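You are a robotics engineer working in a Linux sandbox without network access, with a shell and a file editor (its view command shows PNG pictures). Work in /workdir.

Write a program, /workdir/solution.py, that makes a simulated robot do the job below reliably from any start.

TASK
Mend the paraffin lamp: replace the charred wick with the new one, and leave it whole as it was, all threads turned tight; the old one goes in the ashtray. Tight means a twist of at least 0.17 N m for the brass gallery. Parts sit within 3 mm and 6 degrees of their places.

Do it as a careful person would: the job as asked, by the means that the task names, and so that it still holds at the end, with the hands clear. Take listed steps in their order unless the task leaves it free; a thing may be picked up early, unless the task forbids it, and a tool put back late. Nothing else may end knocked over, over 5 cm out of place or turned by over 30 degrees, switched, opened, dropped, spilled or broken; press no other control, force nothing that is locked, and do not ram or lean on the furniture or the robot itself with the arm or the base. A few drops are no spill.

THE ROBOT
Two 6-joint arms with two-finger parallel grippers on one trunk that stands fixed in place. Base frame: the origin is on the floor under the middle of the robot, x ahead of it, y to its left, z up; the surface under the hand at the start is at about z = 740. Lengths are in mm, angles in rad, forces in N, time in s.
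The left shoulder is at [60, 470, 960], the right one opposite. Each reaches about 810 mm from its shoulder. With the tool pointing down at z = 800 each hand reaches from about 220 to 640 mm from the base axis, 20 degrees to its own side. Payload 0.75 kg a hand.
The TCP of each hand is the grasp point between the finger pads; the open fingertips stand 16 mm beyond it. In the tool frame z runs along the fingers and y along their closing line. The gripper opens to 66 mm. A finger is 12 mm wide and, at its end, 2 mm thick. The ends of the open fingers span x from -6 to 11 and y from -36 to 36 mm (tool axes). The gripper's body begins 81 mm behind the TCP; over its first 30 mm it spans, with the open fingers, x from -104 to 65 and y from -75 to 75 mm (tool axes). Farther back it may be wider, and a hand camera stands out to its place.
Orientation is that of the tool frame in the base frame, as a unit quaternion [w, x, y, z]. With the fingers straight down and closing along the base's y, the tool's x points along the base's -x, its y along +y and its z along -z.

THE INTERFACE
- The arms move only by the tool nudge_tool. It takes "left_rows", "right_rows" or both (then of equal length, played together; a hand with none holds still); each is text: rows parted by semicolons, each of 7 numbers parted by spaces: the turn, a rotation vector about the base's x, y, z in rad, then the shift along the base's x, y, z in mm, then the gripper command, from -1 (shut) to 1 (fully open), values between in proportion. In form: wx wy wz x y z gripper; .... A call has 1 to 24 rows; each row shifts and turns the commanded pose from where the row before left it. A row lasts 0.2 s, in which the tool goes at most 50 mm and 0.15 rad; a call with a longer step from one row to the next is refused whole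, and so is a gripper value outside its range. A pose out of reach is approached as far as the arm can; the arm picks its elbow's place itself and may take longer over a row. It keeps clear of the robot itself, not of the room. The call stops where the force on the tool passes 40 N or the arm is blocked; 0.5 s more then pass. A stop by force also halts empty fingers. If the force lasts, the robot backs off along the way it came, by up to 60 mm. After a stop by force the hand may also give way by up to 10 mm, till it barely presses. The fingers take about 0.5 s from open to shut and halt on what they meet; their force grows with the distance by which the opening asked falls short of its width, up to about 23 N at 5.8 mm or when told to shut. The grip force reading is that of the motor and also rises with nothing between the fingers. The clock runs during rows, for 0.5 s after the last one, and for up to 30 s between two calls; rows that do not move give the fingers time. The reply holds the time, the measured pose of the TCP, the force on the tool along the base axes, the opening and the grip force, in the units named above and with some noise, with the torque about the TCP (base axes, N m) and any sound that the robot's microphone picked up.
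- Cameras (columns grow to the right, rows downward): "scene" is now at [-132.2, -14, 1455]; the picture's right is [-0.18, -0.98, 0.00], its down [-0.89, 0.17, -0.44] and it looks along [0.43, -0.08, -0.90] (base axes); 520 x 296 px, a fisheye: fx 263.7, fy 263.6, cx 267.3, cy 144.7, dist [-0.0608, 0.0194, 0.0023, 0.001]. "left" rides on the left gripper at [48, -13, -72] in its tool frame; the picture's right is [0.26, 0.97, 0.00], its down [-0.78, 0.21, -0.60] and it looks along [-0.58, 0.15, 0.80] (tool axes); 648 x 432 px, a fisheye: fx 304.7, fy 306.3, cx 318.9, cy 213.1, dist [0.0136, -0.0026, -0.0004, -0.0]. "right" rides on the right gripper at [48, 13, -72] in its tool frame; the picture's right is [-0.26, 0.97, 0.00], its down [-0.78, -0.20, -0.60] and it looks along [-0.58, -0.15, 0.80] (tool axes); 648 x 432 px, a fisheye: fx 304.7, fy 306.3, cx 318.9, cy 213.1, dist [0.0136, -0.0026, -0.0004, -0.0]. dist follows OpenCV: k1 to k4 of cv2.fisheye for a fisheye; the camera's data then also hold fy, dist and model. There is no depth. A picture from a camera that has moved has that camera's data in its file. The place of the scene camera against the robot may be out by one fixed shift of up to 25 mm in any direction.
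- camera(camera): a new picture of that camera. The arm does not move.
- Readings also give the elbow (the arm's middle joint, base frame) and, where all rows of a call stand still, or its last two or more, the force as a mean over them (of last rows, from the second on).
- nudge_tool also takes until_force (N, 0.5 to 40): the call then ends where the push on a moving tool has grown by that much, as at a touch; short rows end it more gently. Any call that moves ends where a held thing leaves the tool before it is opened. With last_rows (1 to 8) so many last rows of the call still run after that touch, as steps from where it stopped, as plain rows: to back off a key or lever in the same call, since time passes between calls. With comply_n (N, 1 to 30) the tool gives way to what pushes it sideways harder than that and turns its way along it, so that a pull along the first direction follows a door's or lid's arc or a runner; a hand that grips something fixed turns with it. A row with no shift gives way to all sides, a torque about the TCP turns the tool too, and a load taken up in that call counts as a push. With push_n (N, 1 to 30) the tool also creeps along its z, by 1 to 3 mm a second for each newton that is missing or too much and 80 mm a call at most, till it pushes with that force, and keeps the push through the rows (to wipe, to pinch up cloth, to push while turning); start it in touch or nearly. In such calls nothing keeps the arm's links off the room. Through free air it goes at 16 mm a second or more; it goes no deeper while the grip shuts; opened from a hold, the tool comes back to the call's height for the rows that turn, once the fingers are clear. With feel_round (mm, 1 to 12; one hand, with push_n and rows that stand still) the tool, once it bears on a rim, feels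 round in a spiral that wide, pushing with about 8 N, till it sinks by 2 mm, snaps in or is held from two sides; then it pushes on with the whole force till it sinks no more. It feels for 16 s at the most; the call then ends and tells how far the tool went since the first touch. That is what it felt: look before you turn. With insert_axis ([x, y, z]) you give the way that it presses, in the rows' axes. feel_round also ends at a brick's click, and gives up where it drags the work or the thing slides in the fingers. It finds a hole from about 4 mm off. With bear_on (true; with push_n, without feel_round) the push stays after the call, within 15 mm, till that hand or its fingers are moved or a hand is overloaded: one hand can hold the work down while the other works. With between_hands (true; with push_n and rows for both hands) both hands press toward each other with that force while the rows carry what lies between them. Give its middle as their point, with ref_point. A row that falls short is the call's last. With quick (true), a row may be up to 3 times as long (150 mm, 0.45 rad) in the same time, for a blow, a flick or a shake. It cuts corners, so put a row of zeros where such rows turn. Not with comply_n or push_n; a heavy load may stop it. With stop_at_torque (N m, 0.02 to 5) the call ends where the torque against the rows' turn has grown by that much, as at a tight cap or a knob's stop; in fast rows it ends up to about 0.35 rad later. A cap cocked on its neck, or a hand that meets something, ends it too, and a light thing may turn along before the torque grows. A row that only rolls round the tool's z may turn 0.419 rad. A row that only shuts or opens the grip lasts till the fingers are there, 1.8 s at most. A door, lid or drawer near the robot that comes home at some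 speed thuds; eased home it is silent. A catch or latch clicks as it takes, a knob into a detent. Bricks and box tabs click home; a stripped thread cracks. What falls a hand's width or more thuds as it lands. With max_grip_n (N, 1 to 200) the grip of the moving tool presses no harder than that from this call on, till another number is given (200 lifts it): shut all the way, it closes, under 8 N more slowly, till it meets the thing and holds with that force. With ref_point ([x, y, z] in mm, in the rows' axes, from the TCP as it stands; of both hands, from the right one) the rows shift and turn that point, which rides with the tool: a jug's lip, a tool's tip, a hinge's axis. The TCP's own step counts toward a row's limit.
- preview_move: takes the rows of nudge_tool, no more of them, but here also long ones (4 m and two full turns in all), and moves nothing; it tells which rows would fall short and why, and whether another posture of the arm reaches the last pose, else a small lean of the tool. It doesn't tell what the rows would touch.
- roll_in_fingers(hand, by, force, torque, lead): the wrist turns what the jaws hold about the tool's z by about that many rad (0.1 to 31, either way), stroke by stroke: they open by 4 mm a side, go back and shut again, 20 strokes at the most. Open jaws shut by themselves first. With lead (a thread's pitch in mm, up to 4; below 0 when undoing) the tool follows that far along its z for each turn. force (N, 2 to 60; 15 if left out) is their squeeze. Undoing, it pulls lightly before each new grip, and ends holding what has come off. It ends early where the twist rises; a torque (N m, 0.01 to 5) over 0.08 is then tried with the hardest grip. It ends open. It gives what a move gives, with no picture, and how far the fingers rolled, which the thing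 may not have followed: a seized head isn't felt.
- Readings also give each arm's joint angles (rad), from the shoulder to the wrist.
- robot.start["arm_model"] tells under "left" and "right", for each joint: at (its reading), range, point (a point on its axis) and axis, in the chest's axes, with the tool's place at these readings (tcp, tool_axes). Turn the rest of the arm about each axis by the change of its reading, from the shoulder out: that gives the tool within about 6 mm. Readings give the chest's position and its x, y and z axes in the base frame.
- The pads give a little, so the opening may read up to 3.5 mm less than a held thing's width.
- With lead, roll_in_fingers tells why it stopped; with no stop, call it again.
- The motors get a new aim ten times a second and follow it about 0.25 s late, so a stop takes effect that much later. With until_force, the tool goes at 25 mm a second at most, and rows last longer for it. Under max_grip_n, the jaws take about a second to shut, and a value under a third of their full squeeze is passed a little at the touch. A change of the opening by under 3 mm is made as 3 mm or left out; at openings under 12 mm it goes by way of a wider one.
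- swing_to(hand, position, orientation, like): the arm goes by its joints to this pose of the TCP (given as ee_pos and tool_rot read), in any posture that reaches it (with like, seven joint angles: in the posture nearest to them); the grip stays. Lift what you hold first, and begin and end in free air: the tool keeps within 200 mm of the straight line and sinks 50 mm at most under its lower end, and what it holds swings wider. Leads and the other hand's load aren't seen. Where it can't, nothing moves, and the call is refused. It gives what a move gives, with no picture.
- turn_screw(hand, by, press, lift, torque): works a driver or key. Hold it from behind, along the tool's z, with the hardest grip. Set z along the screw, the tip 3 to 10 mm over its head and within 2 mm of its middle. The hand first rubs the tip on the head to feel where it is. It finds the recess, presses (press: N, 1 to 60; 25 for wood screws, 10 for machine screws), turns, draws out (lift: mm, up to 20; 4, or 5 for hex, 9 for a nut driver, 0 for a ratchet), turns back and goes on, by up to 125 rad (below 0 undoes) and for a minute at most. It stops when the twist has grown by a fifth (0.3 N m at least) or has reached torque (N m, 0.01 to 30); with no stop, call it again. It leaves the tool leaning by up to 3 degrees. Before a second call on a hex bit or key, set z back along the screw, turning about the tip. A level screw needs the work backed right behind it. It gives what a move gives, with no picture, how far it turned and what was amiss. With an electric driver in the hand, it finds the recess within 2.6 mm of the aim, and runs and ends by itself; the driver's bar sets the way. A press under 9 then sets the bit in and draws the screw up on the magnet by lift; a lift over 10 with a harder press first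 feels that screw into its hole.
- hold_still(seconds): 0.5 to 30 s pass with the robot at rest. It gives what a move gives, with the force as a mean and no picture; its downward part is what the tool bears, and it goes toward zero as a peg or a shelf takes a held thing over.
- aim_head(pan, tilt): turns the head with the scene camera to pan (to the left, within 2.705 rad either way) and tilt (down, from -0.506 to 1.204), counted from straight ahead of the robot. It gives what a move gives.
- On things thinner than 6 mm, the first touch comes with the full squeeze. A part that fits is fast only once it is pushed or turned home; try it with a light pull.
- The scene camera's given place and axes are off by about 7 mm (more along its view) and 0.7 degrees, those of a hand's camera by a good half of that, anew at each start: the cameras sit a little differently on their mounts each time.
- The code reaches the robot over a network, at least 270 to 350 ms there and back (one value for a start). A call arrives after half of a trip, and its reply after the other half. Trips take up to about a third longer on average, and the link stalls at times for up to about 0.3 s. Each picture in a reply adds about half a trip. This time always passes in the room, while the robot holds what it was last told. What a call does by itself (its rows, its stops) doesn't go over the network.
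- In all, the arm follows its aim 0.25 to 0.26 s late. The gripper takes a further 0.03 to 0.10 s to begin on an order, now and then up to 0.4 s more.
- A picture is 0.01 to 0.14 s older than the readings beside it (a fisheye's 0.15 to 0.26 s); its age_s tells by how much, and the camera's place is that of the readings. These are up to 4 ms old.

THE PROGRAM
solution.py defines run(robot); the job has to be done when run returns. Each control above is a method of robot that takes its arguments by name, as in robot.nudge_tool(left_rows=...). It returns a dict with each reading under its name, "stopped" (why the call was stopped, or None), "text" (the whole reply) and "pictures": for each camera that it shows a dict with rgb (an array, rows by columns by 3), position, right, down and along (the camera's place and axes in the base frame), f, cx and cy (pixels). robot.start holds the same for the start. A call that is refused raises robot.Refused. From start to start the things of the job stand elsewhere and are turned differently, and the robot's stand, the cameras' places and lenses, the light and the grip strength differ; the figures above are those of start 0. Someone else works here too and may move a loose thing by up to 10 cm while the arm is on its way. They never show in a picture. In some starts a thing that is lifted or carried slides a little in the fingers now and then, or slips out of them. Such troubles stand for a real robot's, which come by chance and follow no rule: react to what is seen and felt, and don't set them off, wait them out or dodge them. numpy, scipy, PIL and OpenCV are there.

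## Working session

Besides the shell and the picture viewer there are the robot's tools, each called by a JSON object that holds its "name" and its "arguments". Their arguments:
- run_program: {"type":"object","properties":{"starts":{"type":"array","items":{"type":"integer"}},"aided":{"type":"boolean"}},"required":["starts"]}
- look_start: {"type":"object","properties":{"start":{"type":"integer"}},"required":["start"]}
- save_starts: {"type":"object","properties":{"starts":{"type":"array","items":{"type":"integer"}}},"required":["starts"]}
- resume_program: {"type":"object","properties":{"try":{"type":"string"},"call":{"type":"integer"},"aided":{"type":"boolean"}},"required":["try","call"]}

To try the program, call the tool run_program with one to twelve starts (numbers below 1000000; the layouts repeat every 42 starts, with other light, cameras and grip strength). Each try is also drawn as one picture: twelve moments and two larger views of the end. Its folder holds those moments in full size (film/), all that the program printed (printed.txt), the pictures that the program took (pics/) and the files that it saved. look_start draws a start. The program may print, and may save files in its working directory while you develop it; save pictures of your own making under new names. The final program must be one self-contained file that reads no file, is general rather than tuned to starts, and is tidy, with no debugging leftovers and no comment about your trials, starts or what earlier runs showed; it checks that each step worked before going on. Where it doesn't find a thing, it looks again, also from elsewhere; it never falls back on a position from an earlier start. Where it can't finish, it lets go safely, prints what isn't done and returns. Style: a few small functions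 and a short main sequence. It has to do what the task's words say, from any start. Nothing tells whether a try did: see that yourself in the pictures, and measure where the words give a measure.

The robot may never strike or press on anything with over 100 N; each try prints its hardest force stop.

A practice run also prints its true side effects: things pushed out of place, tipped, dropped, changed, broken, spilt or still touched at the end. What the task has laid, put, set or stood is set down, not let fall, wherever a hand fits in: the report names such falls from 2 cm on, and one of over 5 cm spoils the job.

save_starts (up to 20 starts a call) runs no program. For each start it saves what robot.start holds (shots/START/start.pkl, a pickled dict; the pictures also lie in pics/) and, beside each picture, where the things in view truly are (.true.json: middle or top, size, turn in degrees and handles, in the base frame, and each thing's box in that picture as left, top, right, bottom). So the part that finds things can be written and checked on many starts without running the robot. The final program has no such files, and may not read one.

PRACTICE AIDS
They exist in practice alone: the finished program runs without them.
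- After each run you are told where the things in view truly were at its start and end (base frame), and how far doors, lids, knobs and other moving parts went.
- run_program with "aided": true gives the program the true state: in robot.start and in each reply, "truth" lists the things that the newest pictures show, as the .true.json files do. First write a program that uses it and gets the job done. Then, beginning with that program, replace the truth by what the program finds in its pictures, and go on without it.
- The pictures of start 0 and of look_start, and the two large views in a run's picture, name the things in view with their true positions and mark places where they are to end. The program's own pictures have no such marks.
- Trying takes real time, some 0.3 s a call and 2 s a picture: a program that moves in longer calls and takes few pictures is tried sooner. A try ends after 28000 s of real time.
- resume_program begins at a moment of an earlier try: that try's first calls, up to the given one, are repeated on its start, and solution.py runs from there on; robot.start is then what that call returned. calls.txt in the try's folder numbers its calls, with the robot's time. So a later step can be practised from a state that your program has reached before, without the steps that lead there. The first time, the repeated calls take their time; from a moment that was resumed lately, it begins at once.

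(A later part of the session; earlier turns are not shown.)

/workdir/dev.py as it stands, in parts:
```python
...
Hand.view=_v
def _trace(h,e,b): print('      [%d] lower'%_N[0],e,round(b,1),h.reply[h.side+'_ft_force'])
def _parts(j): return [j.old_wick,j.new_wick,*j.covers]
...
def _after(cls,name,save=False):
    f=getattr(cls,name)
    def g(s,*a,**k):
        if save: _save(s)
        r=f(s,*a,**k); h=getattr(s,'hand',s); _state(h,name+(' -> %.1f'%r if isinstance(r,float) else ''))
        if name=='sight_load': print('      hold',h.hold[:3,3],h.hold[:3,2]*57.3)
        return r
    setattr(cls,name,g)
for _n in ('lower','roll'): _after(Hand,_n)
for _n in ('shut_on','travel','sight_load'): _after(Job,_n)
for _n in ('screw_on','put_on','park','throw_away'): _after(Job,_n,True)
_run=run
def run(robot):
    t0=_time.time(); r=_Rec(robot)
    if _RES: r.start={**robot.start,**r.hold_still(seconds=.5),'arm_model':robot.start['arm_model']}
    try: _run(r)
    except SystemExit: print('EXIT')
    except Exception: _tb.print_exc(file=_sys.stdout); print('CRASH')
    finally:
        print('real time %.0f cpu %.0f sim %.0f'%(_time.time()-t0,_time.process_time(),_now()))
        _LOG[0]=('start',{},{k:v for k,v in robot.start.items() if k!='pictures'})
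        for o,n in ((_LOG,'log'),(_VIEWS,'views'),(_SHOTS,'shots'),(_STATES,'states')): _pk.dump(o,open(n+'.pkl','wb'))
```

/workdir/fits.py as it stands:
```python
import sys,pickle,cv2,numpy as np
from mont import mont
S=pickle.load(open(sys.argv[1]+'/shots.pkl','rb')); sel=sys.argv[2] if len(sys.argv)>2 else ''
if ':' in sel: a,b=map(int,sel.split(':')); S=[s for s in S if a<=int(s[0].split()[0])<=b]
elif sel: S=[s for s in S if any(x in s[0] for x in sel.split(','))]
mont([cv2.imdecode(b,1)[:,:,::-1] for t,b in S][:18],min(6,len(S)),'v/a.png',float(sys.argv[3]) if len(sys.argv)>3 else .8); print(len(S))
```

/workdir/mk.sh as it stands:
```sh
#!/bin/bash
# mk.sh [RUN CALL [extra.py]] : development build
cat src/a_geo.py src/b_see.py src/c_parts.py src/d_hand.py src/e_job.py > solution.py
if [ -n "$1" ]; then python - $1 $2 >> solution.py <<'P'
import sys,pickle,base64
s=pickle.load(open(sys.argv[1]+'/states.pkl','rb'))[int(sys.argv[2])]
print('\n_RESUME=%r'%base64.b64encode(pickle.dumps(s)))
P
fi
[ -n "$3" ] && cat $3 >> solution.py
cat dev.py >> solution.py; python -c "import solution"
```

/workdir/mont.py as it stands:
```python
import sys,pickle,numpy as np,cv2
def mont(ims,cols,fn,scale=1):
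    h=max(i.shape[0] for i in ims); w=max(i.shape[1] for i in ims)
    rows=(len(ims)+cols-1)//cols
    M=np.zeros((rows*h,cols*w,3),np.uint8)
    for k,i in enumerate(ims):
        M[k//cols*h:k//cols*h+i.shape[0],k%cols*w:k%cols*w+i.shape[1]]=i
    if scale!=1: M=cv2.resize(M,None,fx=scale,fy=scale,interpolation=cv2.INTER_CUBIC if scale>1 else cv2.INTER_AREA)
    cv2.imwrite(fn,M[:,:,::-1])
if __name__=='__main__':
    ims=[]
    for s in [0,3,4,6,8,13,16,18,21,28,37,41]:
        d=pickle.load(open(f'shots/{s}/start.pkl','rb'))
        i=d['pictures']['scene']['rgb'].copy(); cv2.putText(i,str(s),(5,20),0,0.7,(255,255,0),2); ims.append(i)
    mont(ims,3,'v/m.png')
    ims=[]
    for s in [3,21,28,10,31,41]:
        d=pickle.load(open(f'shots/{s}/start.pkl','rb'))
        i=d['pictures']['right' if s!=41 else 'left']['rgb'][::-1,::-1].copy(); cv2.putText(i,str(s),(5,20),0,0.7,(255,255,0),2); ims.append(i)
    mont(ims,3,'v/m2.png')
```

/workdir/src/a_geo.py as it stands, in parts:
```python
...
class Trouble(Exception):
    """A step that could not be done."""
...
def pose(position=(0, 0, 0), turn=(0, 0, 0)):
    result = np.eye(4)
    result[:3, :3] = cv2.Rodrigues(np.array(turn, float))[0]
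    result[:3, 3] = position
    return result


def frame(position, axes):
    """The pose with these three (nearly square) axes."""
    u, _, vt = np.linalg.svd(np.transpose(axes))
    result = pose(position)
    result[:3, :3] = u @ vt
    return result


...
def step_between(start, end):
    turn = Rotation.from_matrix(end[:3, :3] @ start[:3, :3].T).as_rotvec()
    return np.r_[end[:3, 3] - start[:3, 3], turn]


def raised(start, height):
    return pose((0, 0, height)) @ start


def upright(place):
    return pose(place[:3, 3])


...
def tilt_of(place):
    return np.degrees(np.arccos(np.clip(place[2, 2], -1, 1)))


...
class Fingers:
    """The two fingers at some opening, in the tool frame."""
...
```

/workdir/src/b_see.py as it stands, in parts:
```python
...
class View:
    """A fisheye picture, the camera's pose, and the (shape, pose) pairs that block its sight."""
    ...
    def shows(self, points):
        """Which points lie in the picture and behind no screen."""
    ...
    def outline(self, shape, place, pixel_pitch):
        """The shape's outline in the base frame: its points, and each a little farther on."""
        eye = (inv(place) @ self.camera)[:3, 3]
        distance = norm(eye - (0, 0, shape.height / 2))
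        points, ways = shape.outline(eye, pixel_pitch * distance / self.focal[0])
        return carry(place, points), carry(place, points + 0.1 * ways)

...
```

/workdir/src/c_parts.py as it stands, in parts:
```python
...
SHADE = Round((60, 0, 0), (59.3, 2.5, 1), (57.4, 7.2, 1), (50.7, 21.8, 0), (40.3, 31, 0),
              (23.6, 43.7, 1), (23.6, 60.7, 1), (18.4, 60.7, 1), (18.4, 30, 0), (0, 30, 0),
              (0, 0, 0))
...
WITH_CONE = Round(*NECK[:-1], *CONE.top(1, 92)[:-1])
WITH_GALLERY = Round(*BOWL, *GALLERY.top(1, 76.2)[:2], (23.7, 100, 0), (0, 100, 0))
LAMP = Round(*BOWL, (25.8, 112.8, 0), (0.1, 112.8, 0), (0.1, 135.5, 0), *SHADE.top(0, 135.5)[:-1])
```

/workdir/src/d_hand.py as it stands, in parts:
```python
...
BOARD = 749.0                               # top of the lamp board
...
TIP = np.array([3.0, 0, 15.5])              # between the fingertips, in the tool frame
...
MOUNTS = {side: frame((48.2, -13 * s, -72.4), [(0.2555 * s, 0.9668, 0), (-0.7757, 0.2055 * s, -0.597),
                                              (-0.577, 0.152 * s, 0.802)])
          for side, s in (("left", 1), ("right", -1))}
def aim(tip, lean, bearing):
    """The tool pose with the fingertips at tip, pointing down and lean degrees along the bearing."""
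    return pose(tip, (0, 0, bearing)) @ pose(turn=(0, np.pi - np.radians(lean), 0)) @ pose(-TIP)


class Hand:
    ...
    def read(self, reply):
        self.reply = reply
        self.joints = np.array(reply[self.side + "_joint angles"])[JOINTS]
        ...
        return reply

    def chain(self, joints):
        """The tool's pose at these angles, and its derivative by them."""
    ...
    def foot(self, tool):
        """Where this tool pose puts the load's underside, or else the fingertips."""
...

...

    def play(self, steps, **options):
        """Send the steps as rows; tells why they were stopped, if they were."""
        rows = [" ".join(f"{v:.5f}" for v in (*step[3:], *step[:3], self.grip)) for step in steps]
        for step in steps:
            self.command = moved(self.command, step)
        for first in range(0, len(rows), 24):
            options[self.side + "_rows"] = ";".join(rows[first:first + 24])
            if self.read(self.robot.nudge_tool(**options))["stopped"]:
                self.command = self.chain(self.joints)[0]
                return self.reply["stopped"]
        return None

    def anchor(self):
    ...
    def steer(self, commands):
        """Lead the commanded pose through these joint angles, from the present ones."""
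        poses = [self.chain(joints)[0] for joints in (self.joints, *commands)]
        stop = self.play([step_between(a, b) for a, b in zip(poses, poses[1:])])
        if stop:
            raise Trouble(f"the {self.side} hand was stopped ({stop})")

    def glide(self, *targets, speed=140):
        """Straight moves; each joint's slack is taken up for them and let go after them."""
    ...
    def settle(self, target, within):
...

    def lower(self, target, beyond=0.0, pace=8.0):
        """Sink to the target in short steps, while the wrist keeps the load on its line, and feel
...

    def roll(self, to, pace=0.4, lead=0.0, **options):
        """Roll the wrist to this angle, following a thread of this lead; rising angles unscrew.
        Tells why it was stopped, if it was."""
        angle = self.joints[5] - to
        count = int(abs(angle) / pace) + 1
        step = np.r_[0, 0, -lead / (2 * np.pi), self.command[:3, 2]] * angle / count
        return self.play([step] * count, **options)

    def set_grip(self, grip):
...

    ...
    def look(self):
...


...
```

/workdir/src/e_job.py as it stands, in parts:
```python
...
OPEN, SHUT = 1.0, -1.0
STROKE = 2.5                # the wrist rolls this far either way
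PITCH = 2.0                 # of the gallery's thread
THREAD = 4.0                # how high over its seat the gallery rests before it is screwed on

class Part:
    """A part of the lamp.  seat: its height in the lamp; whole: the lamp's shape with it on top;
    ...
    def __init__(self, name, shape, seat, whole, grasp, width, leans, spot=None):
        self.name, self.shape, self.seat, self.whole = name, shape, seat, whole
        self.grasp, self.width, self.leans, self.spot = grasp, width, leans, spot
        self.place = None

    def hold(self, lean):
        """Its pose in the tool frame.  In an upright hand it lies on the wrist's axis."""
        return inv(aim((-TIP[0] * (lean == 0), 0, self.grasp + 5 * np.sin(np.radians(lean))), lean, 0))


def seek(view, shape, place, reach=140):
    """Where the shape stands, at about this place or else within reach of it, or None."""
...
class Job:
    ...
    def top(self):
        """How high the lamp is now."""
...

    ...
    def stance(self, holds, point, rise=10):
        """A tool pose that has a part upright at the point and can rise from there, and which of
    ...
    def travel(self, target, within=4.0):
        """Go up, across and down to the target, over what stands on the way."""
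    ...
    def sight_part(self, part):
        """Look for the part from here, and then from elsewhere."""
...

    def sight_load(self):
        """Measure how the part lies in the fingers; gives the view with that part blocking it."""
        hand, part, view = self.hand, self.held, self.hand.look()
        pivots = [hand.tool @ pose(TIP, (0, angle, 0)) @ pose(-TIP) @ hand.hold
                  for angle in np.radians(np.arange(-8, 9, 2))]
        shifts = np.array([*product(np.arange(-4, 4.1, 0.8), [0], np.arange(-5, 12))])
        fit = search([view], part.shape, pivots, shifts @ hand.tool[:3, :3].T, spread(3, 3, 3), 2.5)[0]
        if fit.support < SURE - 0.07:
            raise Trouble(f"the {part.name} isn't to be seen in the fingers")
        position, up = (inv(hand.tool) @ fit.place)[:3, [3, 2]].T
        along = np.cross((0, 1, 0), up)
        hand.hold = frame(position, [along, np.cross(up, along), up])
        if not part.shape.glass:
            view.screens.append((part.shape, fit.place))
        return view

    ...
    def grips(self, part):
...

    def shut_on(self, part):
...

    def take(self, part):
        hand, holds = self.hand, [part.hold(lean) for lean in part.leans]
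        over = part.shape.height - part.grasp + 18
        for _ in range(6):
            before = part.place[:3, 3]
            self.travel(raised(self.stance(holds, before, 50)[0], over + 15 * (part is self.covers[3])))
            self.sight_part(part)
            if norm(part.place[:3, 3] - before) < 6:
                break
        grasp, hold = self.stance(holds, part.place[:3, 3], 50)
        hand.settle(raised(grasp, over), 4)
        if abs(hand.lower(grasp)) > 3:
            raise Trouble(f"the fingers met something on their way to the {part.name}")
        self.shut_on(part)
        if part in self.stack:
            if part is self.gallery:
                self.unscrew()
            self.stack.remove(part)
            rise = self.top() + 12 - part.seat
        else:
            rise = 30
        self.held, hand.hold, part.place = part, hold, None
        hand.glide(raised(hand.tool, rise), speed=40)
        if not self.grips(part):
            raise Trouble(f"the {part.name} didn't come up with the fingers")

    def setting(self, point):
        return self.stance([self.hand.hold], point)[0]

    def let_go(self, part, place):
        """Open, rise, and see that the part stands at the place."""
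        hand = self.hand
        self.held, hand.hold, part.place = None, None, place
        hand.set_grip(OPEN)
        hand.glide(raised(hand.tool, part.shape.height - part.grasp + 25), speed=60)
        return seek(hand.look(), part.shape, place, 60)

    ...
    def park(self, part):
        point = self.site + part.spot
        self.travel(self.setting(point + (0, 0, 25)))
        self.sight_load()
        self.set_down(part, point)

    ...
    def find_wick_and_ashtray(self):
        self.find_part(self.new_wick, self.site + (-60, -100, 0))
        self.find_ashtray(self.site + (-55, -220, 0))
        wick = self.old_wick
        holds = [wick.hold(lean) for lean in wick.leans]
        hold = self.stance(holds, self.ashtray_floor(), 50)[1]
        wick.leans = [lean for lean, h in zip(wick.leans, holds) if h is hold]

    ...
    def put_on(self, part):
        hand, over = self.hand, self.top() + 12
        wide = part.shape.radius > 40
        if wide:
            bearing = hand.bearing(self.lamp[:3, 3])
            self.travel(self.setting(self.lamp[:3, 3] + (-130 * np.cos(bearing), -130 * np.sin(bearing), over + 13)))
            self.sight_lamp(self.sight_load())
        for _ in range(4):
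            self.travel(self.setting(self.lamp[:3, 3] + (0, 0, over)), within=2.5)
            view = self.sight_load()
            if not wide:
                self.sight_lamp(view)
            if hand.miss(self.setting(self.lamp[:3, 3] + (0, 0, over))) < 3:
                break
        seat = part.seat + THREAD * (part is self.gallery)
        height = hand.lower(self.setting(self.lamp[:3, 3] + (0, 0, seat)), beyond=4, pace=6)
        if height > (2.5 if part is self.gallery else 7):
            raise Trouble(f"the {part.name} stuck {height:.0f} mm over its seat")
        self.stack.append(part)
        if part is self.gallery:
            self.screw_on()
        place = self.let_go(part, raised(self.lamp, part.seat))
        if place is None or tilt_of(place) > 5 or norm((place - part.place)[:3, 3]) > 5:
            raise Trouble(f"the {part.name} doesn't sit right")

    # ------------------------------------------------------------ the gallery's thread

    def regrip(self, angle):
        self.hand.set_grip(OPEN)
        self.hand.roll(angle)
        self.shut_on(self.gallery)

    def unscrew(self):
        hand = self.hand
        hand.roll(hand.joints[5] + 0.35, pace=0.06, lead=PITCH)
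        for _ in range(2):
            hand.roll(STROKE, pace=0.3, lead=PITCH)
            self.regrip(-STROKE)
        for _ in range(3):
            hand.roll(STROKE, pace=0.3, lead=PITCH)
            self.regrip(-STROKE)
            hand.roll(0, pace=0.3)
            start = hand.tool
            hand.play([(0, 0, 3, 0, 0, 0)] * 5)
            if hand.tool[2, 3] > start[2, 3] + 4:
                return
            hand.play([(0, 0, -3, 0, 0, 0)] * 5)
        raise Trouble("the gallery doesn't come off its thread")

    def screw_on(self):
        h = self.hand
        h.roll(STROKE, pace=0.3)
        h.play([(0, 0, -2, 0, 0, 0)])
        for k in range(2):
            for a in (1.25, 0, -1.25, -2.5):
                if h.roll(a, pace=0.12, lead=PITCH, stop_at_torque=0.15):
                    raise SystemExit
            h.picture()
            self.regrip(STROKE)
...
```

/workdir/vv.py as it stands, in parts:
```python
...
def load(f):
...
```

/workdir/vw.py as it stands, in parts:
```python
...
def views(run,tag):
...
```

View /workdir/runs/019_start0/film.png

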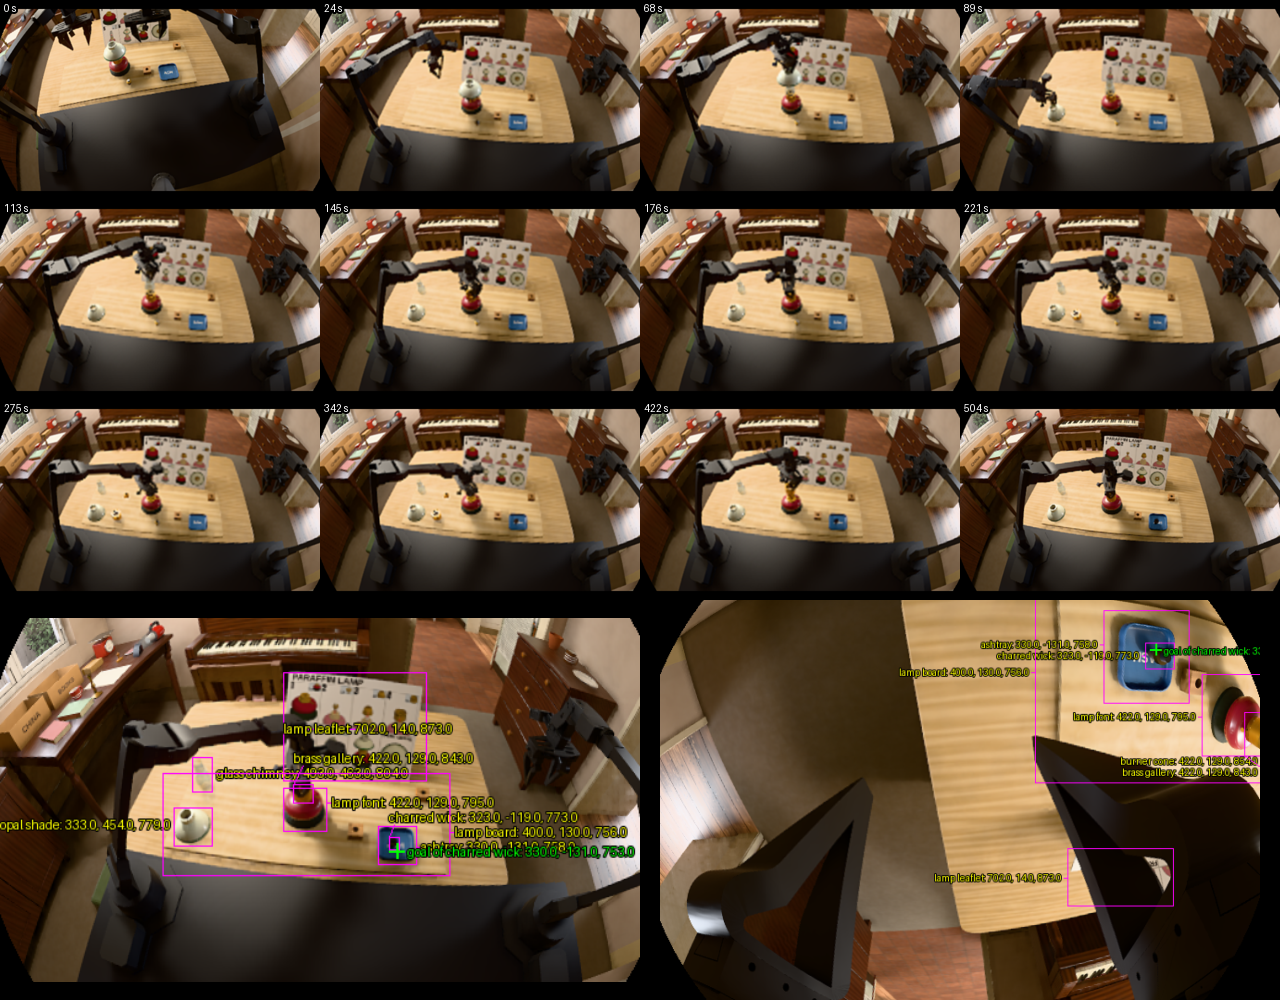

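```bash
cd /workdir && cp -r src old/src_019 && python - <<'E'
import re
s=open('src/e_job.py').read()
a=s.index('    def take(self, part):'); b=s.index('    def setting(self, point):')
s=s[:a]+'''    def straddle(self, part):
        """Bring the open fingers down on either side of the part; gives how they will hold it."""
        grasp, hold = self.stance(part.holds(), part.place[:3, 3], 50)
        self.hand.settle(raised(grasp, part.over), 4)
        if abs(self.hand.lower(grasp)) > 3:
            raise Trouble(f"the fingers met something on their way to the {part.name}")
        return hold

    def take(self, part):
        hand = self.hand
        for _ in range(6):
            before = part.place[:3, 3]
            self.travel(raised(self.stance(part.holds(), before, 50)[0], part.over + 15 * part.wide))
            self.sight_part(part)
            if norm(part.place[:3, 3] - before) < 6:
                break
        hold = self.straddle(part)
        self.shut_on(part)
        height = BOARD + 30
        if part in self.stack:
            if part is self.gallery:
                self.unscrew(hold)
            self.stack.remove(part)
            height = BOARD + self.top() + 12
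        self.held, hand.hold, part.place = part, hold, None
        hand.glide(raised(hand.tool, height - hand.foot(hand.tool)[2]), speed=40)
        if not self.grips(part):
            raise Trouble(f"the {part.name} didn't come up with the fingers")

'''+s[b:]
s=s.replace('''        self.place = None

    def hold(self, lean):
        """Its pose in the tool frame.  In an upright hand it lies on the wrist's axis."""
        return inv(aim((-TIP[0] * (lean == 0), 0, self.grasp + 5 * np.sin(np.radians(lean))), lean, 0))
''','''        self.over, self.wide = shape.height - grasp + 18, shape.radius > 40
        self.place = None

    def holds(self):
        """Its poses in the tool frame, by lean.  In an upright hand it lies on the wrist's axis."""
        return [inv(aim((-TIP[0] * (lean == 0), 0, self.grasp + 5 * np.sin(np.radians(lean))), lean, 0))
                for lean in self.leans]
''')
s=s.replace("holds = [wick.hold(lean) for lean in wick.leans]","holds = wick.holds()")
s=s.replace("part.shape.height - part.grasp + 25), speed=60)","part.over + 7), speed=60)")
s=s.replace("        wide = part.shape.radius > 40\n        if wide:","        if part.wide:").replace("if not wide:","if not part.wide:")
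s=s.replace('''    def sight_load(self):
        """Measure how the part lies in the fingers; gives the view with that part blocking it."""
        hand, part, view = self.hand, self.held, self.hand.look()
''','''    def sight_load(self, part):
        """Measure how the part lies in the fingers; gives the view with that part blocking it."""
        hand, view = self.hand, self.hand.look()
''').replace("self.sight_load()","self.sight_load(part)")
a=s.index('        self.stack.append(part)'); b=s.index('def run(robot):')
s=s[:a]+'''        self.stack.append(part)
        self.leave(part, seat)
        if part is self.gallery:
            self.screw_on()
            self.leave(part, part.seat)

    def leave(self, part, seat):
        """Let go of a part of the lamp, and see that it sits true at this height."""
        goal = raised(self.lamp, seat)
        place = self.let_go(part, goal)
        if place is None or tilt_of(place) > 5 or norm((place - goal)[:3, 3]) > 5:
            raise Trouble(f"the {part.name} doesn't sit right")
        part.place = upright(place)

    # ------------------------------------------------------------ the gallery's thread

    def regrip(self, angle):
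        self.hand.set_grip(OPEN)
        self.hand.roll(angle)
        self.shut_on(self.gallery)

    def comes_off(self, hold):
        """Lift the gallery a little, and look whether the font stays behind."""
        hand, start = self.hand, self.hand.tool
        hand.glide(raised(start, 12), speed=20)
        hand.hold = hold
        font = seek(self.sight_load(self.gallery), WITH_CONE, self.lamp)
        if font is not None and hand.foot(hand.tool)[2] - font[2, 3] > self.gallery.seat + 8:
            return True
        hand.hold = None
        hand.lower(start)
        return False

    def unscrew(self, hold):
        hand = self.hand
        hand.roll(hand.joints[5] + 0.35, pace=0.06, lead=PITCH)
        for strokes in (3, 1, 1):
            for _ in range(strokes):
                hand.roll(STROKE, pace=0.3, lead=PITCH)
                self.regrip(-STROKE)
            hand.roll(0, pace=0.3, lead=PITCH)
            if self.comes_off(hold):
                return
        raise Trouble("the gallery doesn't come off its thread")

    def screw_on(self):
        """Turn step by step, till the twist has grown over that of the running thread by TIGHT, or
        till it grows no more at the thread's end."""
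        hand, turned, twists, grown = self.hand, 0.0, [], np.zeros(1)
        self.straddle(self.gallery)
        while grown[-1] < TIGHT and turned < 20 and (turned < 11 or grown[-5:].min() < 0.07):
            if hand.grip == OPEN or hand.joints[5] < -STROKE:
                self.regrip(STROKE)
            step = 0.1 if grown[-1] > 0.05 else 0.3
            hand.roll(hand.joints[5] - step, pace=0.16, lead=PITCH)
            turned, twists = turned + step, twists + [hand.twist()]
            grown = twists - np.median(twists)
        hand.set_grip(OPEN)
        hand.roll(0)
        _twists(turned, twists)
        if grown.max() < 0.7 * TIGHT:
            raise Trouble("the gallery doesn't get tight")

    # ------------------------------------------------------------ the steps

    def transfer(self, part, put):
        if self.held is None:
            self.take(part)
        put(part)


'''+s[b:]
s=s.replace('''THREAD = 4.0 ''','''TIGHT = 0.2                 # N m beyond what it takes to run the gallery along its thread
THREAD = 4.0 ''')
open('src/e_job.py','w').write(s)
s=open('src/d_hand.py').read()
s=s.replace('''    def roll(self, to, pace=0.4, lead=0.0, **options):
        """Roll the wrist to this angle, following a thread of this lead; rising angles unscrew.
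        Tells why it was stopped, if it was."""
        angle = self.joints[5] - to
        count = int(abs(angle) / pace) + 1
        step = np.r_[0, 0, -lead / (2 * np.pi), self.command[:3, 2]] * angle / count
        return self.play([step] * count, **options)
''','''    def roll(self, to, pace=0.4, lead=0.0):
        """Roll the wrist to this angle, following a thread of this lead; rising angles unscrew."""
        angle = self.joints[5] - to
        count = int(abs(angle) / pace) + 1
        self.play([np.r_[0, 0, -lead / (2 * np.pi), self.command[:3, 2]] * angle / count] * count)

    def twist(self):
        """The wrist's torque in the sense of screwing on, its own friction included."""
        return -self.command[:3, 2] @ self.reply[self.side + "_torque"]
''')
s=s.replace('''    def play(self, steps, **options):
        """Send the steps as rows; tells why they were stopped, if they were."""
''','''    def play(self, steps):
        """Send the steps as rows."""
''').replace('''            options[self.side + "_rows"] = ";".join(rows[first:first + 24])
            if self.read(self.robot.nudge_tool(**options))["stopped"]:
                self.command = self.chain(self.joints)[0]
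                return self.reply["stopped"]
        return None
''','''            self.read(self.robot.nudge_tool(**{self.side + "_rows": ";".join(rows[first:first + 24])}))
            if self.reply["stopped"]:
                self.command = self.chain(self.joints)[0]
                raise Trouble(f"the {self.side} hand was {self.reply['stopped']}")
''').replace('''        stop = self.play([step_between(a, b) for a, b in zip(poses, poses[1:])])
        if stop:
            raise Trouble(f"the {self.side} hand was stopped ({stop})")
''','''        self.play([step_between(a, b) for a, b in zip(poses, poses[1:])])
''')
open('src/d_hand.py','w').write(s)
s=open('dev.py').read()
s=s.replace("def _trace(","def _twists(t,w): print('   twists turned %.1f'%t,' '.join('%.2f'%x for x in w))\ndef _trace(")
s=s.replace("for _n in ('lower','roll'): _after(Hand,_n)","for _n in ('lower',): _after(Hand,_n)")
s=s.replace("for _n in ('shut_on','travel','sight_load')","for _n in ('shut_on','travel','sight_load','comes_off')")
open('dev.py','w').write(s)
E
python - <<'E'
import pickle
print(sorted(pickle.load(open('/workdir/runs/019_start0/states.pkl','rb'))))
E
grep -n "==" runs/019_start0/printed.txt; ./mk.sh runs/019_start0 243
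```

```text
[216, 230, 243, 265]
7:== [216] t=367 step 9 transfer cone
35:== [230] t=386 step 10 transfer gallery
```

{"name": "resume_program", "arguments": {"try": "019_start0", "call": 243, "aided": true}}

```text
start 0: the program ran to its end; ended at 621 s after 149 calls; force stops 0; side effects: pl shade is still touched; picture: runs/020_start0/film.png
truly, at the start (base frame, mm): wick middle [300.0, 82.0, 769.0], turned 95.0 degrees; glass chimney middle [420.0, 130.0, 903.0], turned -90.0 degrees; opal shade middle [420.0, 130.0, 915.0], turned -90.0 degrees; brass gallery middle [420.0, 130.0, 843.0], turned -90.0 degrees; dish top [330.0, -130.0, 753.0], turned -90.0 degrees; ashtray middle [330.0, -130.0, 758.0], turned -90.0 degrees; lamp font middle [420.0, 130.0, 795.0], turned -90.0 degrees; lamp board middle [400.0, 130.0, 756.0], turned -90.0 degrees
truly, at the end (base frame, mm): burner cone middle [420.0, 131.0, 854.0], turned -92.0 degrees; glass chimney middle [420.0, 129.0, 903.0], turned -91.0 degrees; opal shade middle [326.0, 221.0, 1017.0], turned -91.0 degrees; brass gallery middle [420.0, 130.0, 843.0], turned 61.0 degrees; charred wick middle [324.0, -119.0, 773.0], turned -112.0 degrees; dish top [330.0, -131.0, 753.0], turned -90.0 degrees; lamp font middle [420.0, 130.0, 795.0], turned -90.0 degrees; lamp board middle [400.0, 130.0, 756.0], turned -90.0 degrees; ashtray middle [330.0, -131.0, 758.0], turned -90.0 degrees
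.3] j6 -0.002 w 66.1 F [-2.0, -0.9, -1.7] T [0.06, -0.04, -0.01]
   [379] fit SHADE at [323.  455.9 748.8] d=[ 0.3  0.8 -0.6] tilt 0.5 sup 0.78/0.00 n 499 (0.4s)
      [381] lower [ 2.6 -0.7 28. ] 3.3 [1.4, -3.0, 3.8]
      [382] lower [ 1.1  1.2 18.4] 1.8 [1.6, 1.3, 4.6]
      [383] lower [ 1.4 -0.4 10.7] 2.0 [0.4, -2.3, 4.7]
      [384] lower [-1.4  1.3  2.8] 0.6 [1.5, 1.3, 4.2]
      [385] lower [-0.6  0.1  1.2] 0.7 [0.1, -1.6, 4.5]
      [386] lower [-0.3  0.  -0.3] 1.0 [-0.7, 1.2, 3.3]
   [387] lower -> -0.3 foot [323.2 455.4 795.9] z [ 14.9  -1.  -55.3] j6 -0.016 w 66.1 F [1.0, -1.2, -2.0] T [0.05, 0.11, 0.06]
      [388] truth opal shade [333.0, 455.0, 779.0] yaw -50.0 tilt 0 foot 749.0
   [388] shut_on foot [323.1 455.4 795.9] z [ 14.9  -0.9 -55.3] j6 0.000 w 46.2 F [-1.5, 1.8, 1.2] T [-0.32, 0.06, -0.09]
      [389] truth opal shade [333.0, 454.0, 809.0] yaw -51.0 tilt 0 foot 779.0
      [390] truth opal shade [331.0, 223.0, 1013.0] yaw -91.0 tilt 1 foot 982.0
      [391] truth opal shade [326.0, 221.0, 1017.0] yaw -91.0 tilt 1 foot 986.0
   [391] travel foot [318.3 220.6 985.5] z [ 11.  -10.3 -55.3] j6 -0.003 w 46.2 F [-0.6, 0.6, -1.9] T [0.01, 0.06, -0.07]
   [392] fit SHADE at [318.9 220.8 986.6] d=[0.7 0.2 1. ] tilt 1.0 sup 0.77/0.00 n 607 (0.6s)
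   [392] sight_load foot [318.9 220.8 986.6] z [ 11.  -10.3 -55.3] j6 -0.003 w 46.2 F [-0.6, 0.6, -1.9] T [0.01, 0.06, -0.07]
      hold [14.7  0.6 60.5] [-14.7  -0.7 -55.4]
   [392] fit WITH_GALLERY at [409.8 123.5 746.8] d=[-2.4 -7.2 -4. ] tilt 0.0 sup 0.00/0.00 n 0 (0.3s)
   [392] fit WITH_GALLERY at [298.3  52.8 751.1] d=[-114.   -77.9    0.3] tilt 0.1 sup 0.17/0.14 n 168 (0.5s)
Traceback (most recent call last):
  File "solution.py", line 1052, in run
    try: _run(r)
         ~~~~^^^
  File "solution.py", line 950, in run
    job.transfer(part, job.put_on)
    ~~~~~~~~~~~~^^^^^^^^^^^^^^^^^^
  File "solution.py", line 1033, in g
    try: f(j,*a)
         ~^^^^^^
  File "solution.py", line 939, in transfer
    put(part)
    ~~~^^^^^^
  File "solution.py", line 1041, in g
    r=f(s,*a,**k); h=getattr(s,'hand',s); _state(h,name+(' -> %.1f'%r if isinstance(r,float) else ''))
  File "solution.py", line 859, in put_on
    self.sight_lamp(self.sight_load(part))
    ~~~~~~~~~~~~~~~^^^^^^^^^^^^^^^^^^^^^^^
  File "solution.py", line 738, in sight_lamp
    raise Trouble("the lamp isn't to be seen where it stood")
<run_path>.Trouble: the lamp isn't to be seen where it stood
CRASH
real time 418 cpu 8 sim 620
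```

```bash
cd /workdir && grep -v "lower \[" runs/020_start0/printed.txt | grep -v truth | cut -c1-250 | head -70; python fits.py runs/020_start0 243:400 0.6
```

```text
== [244] t=407 step 10 transfer gallery
   [249] travel foot [411.6 134.  879. ] z [ -0.4   0.6 -57.3] j6 -0.005 w 49.8 F [-3.8, 5.0, -4.4] T [-0.1, -0.05, -0.05]
   [250] fit GALLERY at [409.5 135.7 880.1] d=[-2.1  1.7  1.1] tilt 1.1 sup 0.67/0.00 n 794 (0.5s)
   [250] sight_load foot [409.5 135.7 880.1] z [ -0.4   0.6 -57.3] j6 -0.005 w 49.8 F [-3.8, 5.0, -4.4] T [-0.1, -0.05, -0.05]
      hold [ 2.7 -0.2 34.5] [ -0.4   0.2 -57.3]
   [250] fit WITH_CONE at [412.9 130.7 750. ] d=[ 0.1  0.7 -0.5] tilt 0.7 sup 0.70/0.30 n 418 (0.5s)
   [252] travel foot [411.8 131.2 882.9] z [  0.2  -0.1 -57.3] j6 -0.005 w 49.8 F [0.4, 0.6, -2.0] T [0.05, -0.07, 0.02]
   [253] fit GALLERY at [411.7 131.2 883. ] d=[-0.  0.  0.] tilt 0.2 sup 0.68/0.00 n 794 (0.5s)
   [253] sight_load foot [411.7 131.2 883. ] z [  0.2  -0.1 -57.3] j6 -0.005 w 49.8 F [0.4, 0.6, -2.0] T [0.05, -0.07, 0.02]
      hold [ 2.7 -0.2 34.5] [ -0.5   0.2 -57.3]
   [253] fit WITH_CONE at [412.9 130.9 749.7] d=[-0.   0.2 -0.3] tilt 0.4 sup 0.68/0.39 n 385 (0.5s)
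   [266] lower -> 0.3 foot [412.6 131.3 829.9] z [  0.7  -0.3 -57.3] j6 -0.005 w 49.8 F [0.5, -1.0, -0.2] T [0.07, 0.06, 0.02]
   [269] fit GALLERY at [413.  129.9 830.2] d=[ 0.1 -1.   0.3] tilt 0.6 sup 0.62/0.34 n 575 (0.3s)
   [278] lower -> -0.5 foot [410.8 131.8 848.7] z [  0.4  -0.4 -57.3] j6 -0.007 w 65.8 F [0.2, -0.2, 0.2] T [-0.03, 0.02, -0.11]
   [281] shut_on foot [414.3 125.6 849. ] z [  0.7  -0.8 -57.3] j6 2.501 w 50.4 F [3.3, -1.9, 0.8] T [-0.02, 0.36, -0.11]
   [304] shut_on foot [413.5 126.8 847.4] z [  0.5  -0.5 -57.3] j6 2.487 w 51.0 F [3.8, -3.5, 1.2] T [0.15, 0.24, -0.21]
   [324] shut_on foot [413.5 126.3 846.5] z [  0.4  -0.5 -57.3] j6 2.489 w 51.2 F [0.5, 0.3, -0.5] T [-0.14, 0.04, 0.0]
   twists turned 12.4 0.13 0.15 0.16 0.21 0.16 0.24 0.23 0.19 0.25 0.16 0.18 0.19 0.22 0.19 0.13 0.23 0.18 0.20 0.18 0.23 0.12 0.12 0.10 0.16 0.13 0.14 0.14 0.16 0.20 0.20 0.19 0.15 0.15 0.15 0.14 0.16 0.11 0.16 0.12 0.11 0.23 0.15 0.23 0.26 0.25 0.2
   [337] screw_on foot [409.5 133.1 846.7] z [  0.   -0.1 -57.3] j6 -0.003 w 65.5 F [-5.3, 5.0, -0.8] T [0.04, -0.12, 0.09]
   [340] fit GALLERY at [412.5 130.3 826.8] d=[-0.3 -0.7  0.9] tilt 0.4 sup 0.59/0.43 n 566 (0.3s)
   [340] put_on foot [411.5 130.6 886. ] z [  0.1  -0.3 -57.3] j6 -0.007 w 65.5 F [2.8, -2.9, -1.8] T [-0.02, -0.12, -0.03]
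== [340] t=538 step 11 transfer chimney
   [342] travel foot [484.1 465.4 878.6] z [ 10.2   0.1 -56.4] j6 0.002 w 65.5 F [2.5, 0.2, 0.1] T [0.01, 0.07, -0.03]
   [343] fit CHIMNEY at [483.9 465.7 750.5] d=[1.2 0.3 0.2] tilt 0.7 sup 0.64/0.00 n 382 (0.3s)
   [351] lower -> -0.4 foot [484.4 465.6 839. ] z [ 10.5   0.1 -56.3] j6 0.005 w 65.5 F [1.1, 1.8, 0.6] T [-0.03, 0.13, -0.08]
   [352] shut_on foot [484.4 465.9 839. ] z [ 10.5   0.2 -56.3] j6 0.002 w 32.2 F [0.8, 0.0, 0.8] T [-0.03, 0.14, -0.07]
   [358] travel foot [414.1 134.2 879.8] z [  7.1  -6.6 -56.5] j6 -0.007 w 32.2 F [-7.3, 6.4, -3.5] T [-0.13, 0.01, -0.03]
   [359] fit CHIMNEY at [412.9 135.1 880.5] d=[-1.2  0.9  0.7] tilt 0.4 sup 0.58/0.00 n 488 (0.5s)
   [359] sight_load foot [412.9 135.1 880.5] z [  7.1  -6.6 -56.5] j6 -0.007 w 32.2 F [-7.3, 6.4, -3.5] T [-0.13, 0.01, -0.03]
      hold [ 19.8  -0.2 102.1] [-10.1   0.  -56.4]
   [359] fit WITH_GALLERY at [412.4 130.4 750.6] d=[-0.4 -0.5  0.9] tilt 0.1 sup 0.53/0.45 n 310 (0.3s)
   [360] travel foot [412.8 129.5 882.5] z [  7.5  -7.1 -56.4] j6 -0.007 w 32.2 F [1.3, -1.1, 0.4] T [0.16, 0.02, 0.03]
   [361] fit CHIMNEY at [412.8 129.6 882.5] d=[0.  0.1 0.1] tilt 0.3 sup 0.58/0.00 n 488 (0.5s)
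   [361] sight_load foot [412.8 129.6 882.5] z [  7.5  -7.1 -56.4] j6 -0.007 w 32.2 F [1.3, -1.1, 0.4] T [0.16, 0.02, 0.03]
      hold [ 19.9  -0.1 102. ] [-10.1  -0.1 -56.4]
   [361] fit WITH_GALLERY at [412.2 130.7 750.8] d=[-0.2  0.3  0.2] tilt 0.2 sup 0.55/0.33 n 305 (0.3s)
   [373] lower -> -1.8 foot [414.3 128.8 849.1] z [  8.   -7.4 -56.2] j6 -0.005 w 32.2 F [0.1, 0.4, 3.4] T [0.01, -0.03, 0.02]
   [376] fit CHIMNEY at [413.2 129.4 848.8] d=[ 1.  -1.3 -1. ] tilt 0.2 sup 0.68/0.00 n 376 (0.3s)
   [376] put_on foot [414.4 127.8 979.8] z [  7.5  -7.  -56.4] j6 -0.009 w 66.1 F [3.7, -1.6, -0.3] T [0.05, 0.02, -0.08]
== [376] t=591 step 12 transfer shade
   [378] travel foot [322.8 454.5 843.2] z [ 15.   -0.8 -55.3] j6 -0.002 w 66.1 F [-2.0, -0.9, -1.7] T [0.06, -0.04, -0.01]
   [379] fit SHADE at [323.  455.9 748.8] d=[ 0.3  0.8 -0.6] tilt 0.5 sup 0.78/0.00 n 499 (0.4s)
   [387] lower -> -0.3 foot [323.2 455.4 795.9] z [ 14.9  -1.  -55.3] j6 -0.016 w 66.1 F [1.0, -1.2, -2.0] T [0.05, 0.11, 0.06]
   [388] shut_on foot [323.1 455.4 795.9] z [ 14.9  -0.9 -55.3] j6 0.000 w 46.2 F [-1.5, 1.8, 1.2] T [-0.32, 0.06, -0.09]
   [391] travel foot [318.3 220.6 985.5] z [ 11.  -10.3 -55.3] j6 -0.003 w 46.2 F [-0.6, 0.6, -1.9] T [0.01, 0.06, -0.07]
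   [392] fit SHADE at [318.9 220.8 986.6] d=[0.7 0.2 1. ] tilt 1.0 sup 0.77/0.00 n 607 (0.6s)
   [392] sight_load foot [318.9 220.8 986.6] z [ 11.  -10.3 -55.3] j6 -0.003 w 46.2 F [-0.6, 0.6, -1.9] T [0.01, 0.06, -0.07]
      hold [14.7  0.6 60.5] [-14.7  -0.7 -55.4]
   [392] fit WITH_GALLERY at [409.8 123.5 746.8] d=[-2.4 -7.2 -4. ] tilt 0.0 sup 0.00/0.00 n 0 (0.3s)
   [392] fit WITH_GALLERY at [298.3  52.8 751.1] d=[-114.   -77.9    0.3] tilt 0.1 sup 0.17/0.14 n 168 (0.5s)
Traceback (most recent call last):
  File "solution.py", line 1052, in run
    try: _run(r)
         ~~~~^^^
  File "solution.py", line 950, in run
    job.transfer(part, job.put_on)
    ~~~~~~~~~~~~^^^^^^^^^^^^^^^^^^
  File "solution.py", line 1033, in g
    try: f(j,*a)
         ~^^^^^^
  File "solution.py", line 939, in transfer
    put(part)
    ~~~^^^^^^
  File "solution.py", line 1041, in g
    r=f(s,*a,**k); h=getattr(s,'hand',s); _state(h,name+(' -> %.1f'%r if isinstance(r,float) else ''))
  File "solution.py", line 859, in put_on
    self.sight_lamp(self.sight_load(part))
    ~~~~~~~~~~~~~~~^^^^^^^^^^^^^^^^^^^^^^^
  File "solution.py", line 738, in sight_lamp
    raise Trouble("the lamp isn't to be seen where it stood")
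16
```

View /workdir/v/a.png

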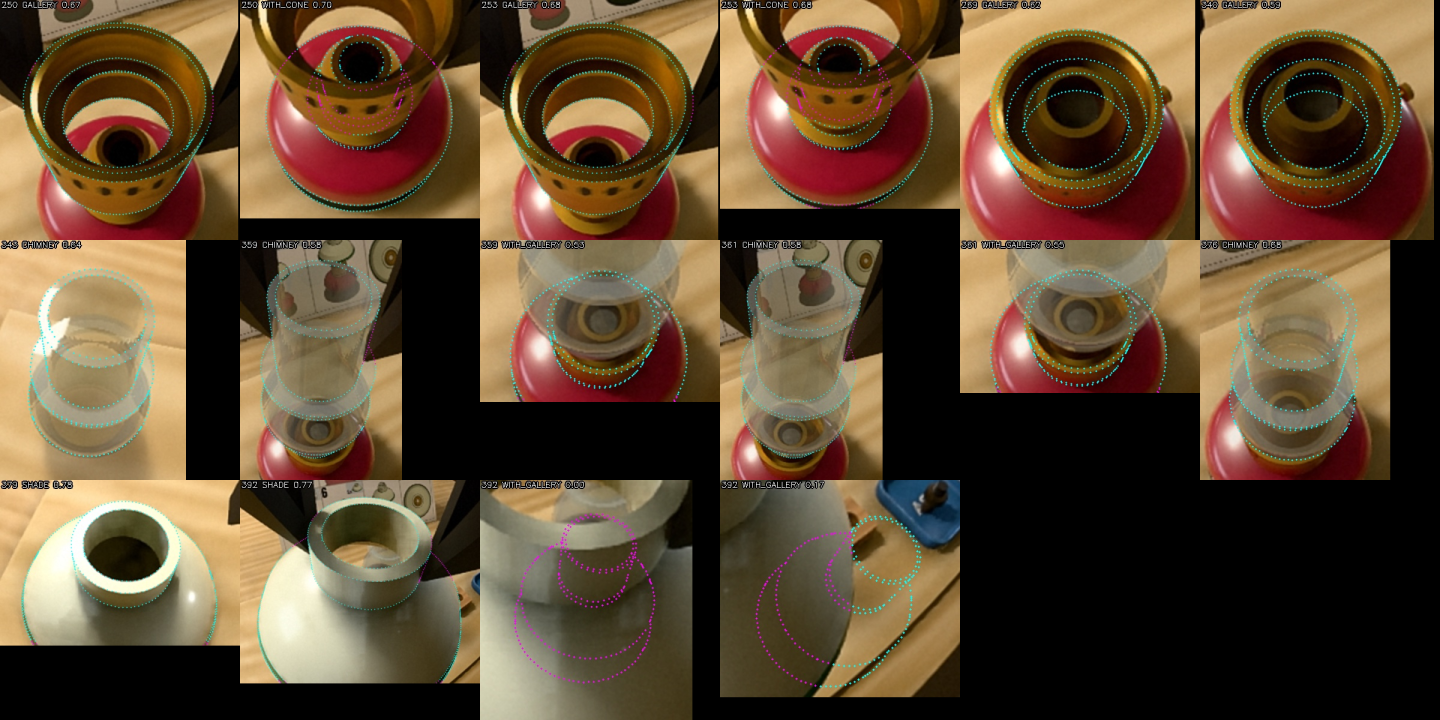

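```bash
cd /workdir && grep twists runs/020_start0/printed.txt; ls runs/020_start0/pics | tail -4; cat vv.py | head -30; cat > t22.py <<'E'
import sys,pickle,numpy as np
src=''.join(open('src/'+f).read() for f in ('a_geo.py','b_see.py','c_parts.py','d_hand.py','e_job.py')); exec(src)
np.set_printoptions(precision=2,suppress=True,linewidth=200)
V=pickle.load(open('runs/020_start0/views.pkl','rb'))[-1]
pic=dict(V['pic']); pic['rgb']=np.zeros((432,648,3))
hold=Part('s',SHADE,135.5,LAMP,46.2,46.2,(15,25)).holds()[0]
for H in (30,130,234):
  print('foot height',H)
  for back in (-60,0,60,130,200,260):
    row=[]
    for side in (-260,-200,-160,-130,0,130,160,200,260):
        tool=pose((-back,side,H))@inv(hold)
        v=View(pic,tool@MOUNTS['left'],[(Fingers(46),tool),(SHADE,tool@hold)])
        P,_=v.outline(WITH_GALLERY,pose(),3); row.append(v.shows(P).mean())
    print(back,np.array(row))
E
python t22.py
```

```text
   twists turned 12.4 0.13 0.15 0.16 0.21 0.16 0.24 0.23 0.19 0.25 0.16 0.18 0.19 0.22 0.19 0.13 0.23 0.18 0.20 0.18 0.23 0.12 0.12 0.10 0.16 0.13 0.14 0.14 0.16 0.20 0.20 0.19 0.15 0.15 0.15 0.14 0.16 0.11 0.16 0.12 0.11 0.23 0.15 0.23 0.26 0.25 0.27 0.31 0.35
427_left.json
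427_left.png
441_left.json
441_left.png
import json,cv2,time,numpy as np,glob,pickle,sys
for f in ('a_geo','b_see','c_parts','d_hand','e_job'): exec(open(f'src/{f}.py').read())
np.set_printoptions(precision=1,suppress=True,linewidth=200)
from mont import mont
def load(f):
    p=json.load(open(f)); p['rgb']=cv2.imread(f[:-5]+'.png')[:,:,::-1].copy(); return p
def fits(run,shape=None,n=None):
    js=[(f,json.load(open(f))) for f in sorted(glob.glob(run+'/pics/*.json')) if 'true' not in f]; out=[]
    for v in pickle.load(open(run+'/views.pkl','rb')):
        if shape and v['shape']!=shape or n and v['n']!=n or not v['pic']: continue
        f=[f for f,j in js if np.allclose(j['position'],v['pic']['position'],atol=.06) and np.allclose(j['along'],v['pic']['along'],atol=2e-3)][-1]
        w=View(load(f),v['camera'],[(Fingers(g) if s=='Fingers' else globals()[s],p) for s,g,p in v['screens']]); w.d=v; w.f=f; out.append(w)
    return out
def rings(w,place,R,s=6,pad=30):
    im=cv2.resize((255*(w.rgb/255.)**.7).astype(np.uint8),None,fx=s,fy=s,interpolation=cv2.INTER_CUBIC); a=np.linspace(0,2*np.pi,48); A=[]
    for k,(r,z) in enumerate(R):
        U=w.project(carry(place,np.c_[r*np.cos(a),r*np.sin(a),0*a+z])); A+=list(U)
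        for u in U: cv2.circle(im,tuple(np.round((u+.5)*s-.5).astype(int)),1,[(0,255,255),(255,0,255),(0,255,0),(255,255,255),(0,0,255)][k%5],-1)
    lo=np.maximum(np.min(A,0)-pad,0).astype(int)*s; hi=(np.max(A,0)+pad).astype(int)*s
    return im[lo[1]:hi[1],lo[0]:hi[0]][::-1,::-1]
foot height 30
-60 [0.21 0.26 0.36 0.39 0.4  0.13 0.11 0.04 0.  ]
0 [0.43 0.56 0.6  0.62 0.61 0.29 0.33 0.22 0.08]
60 [0.38 0.35 0.31 0.25 0.48 0.34 0.29 0.2  0.18]
130 [0.15 0.09 0.06 0.18 0.65 0.1  0.15 0.18 0.12]
200 [0.   0.   0.19 0.47 0.89 0.   0.   0.   0.  ]
260 [0.   0.16 0.48 0.71 1.   0.   0.   0.   0.  ]
foot height 130
-60 [0.5  0.62 0.64 0.62 0.   0.   0.   0.   0.  ]
0 [1.   1.   0.88 0.79 0.   0.46 0.5  0.42 0.2 ]
60 [1.   0.91 0.65 0.54 0.   0.68 0.88 0.93 0.58]
130 [0.45 0.34 0.2  0.14 0.16 0.31 0.44 0.58 0.69]
200 [0.16 0.09 0.12 0.28 0.45 0.1  0.18 0.23 0.28]
260 [0.   0.14 0.38 0.49 0.69 0.   0.   0.   0.08]
foot height 234
-60 [0.88 0.77 0.59 0.34 0.   0.   0.   0.   0.  ]
0 [1.   0.89 0.71 0.4  0.   0.21 0.25 0.3  0.28]
60 [1.   0.77 0.52 0.28 0.   0.43 0.6  0.77 0.77]
130 [0.94 0.66 0.32 0.11 0.   0.58 0.76 0.94 1.  ]
200 [0.41 0.23 0.07 0.02 0.   0.27 0.35 0.63 0.83]
260 [0.19 0.06 0.13 0.13 0.05 0.14 0.19 0.28 0.39]
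```

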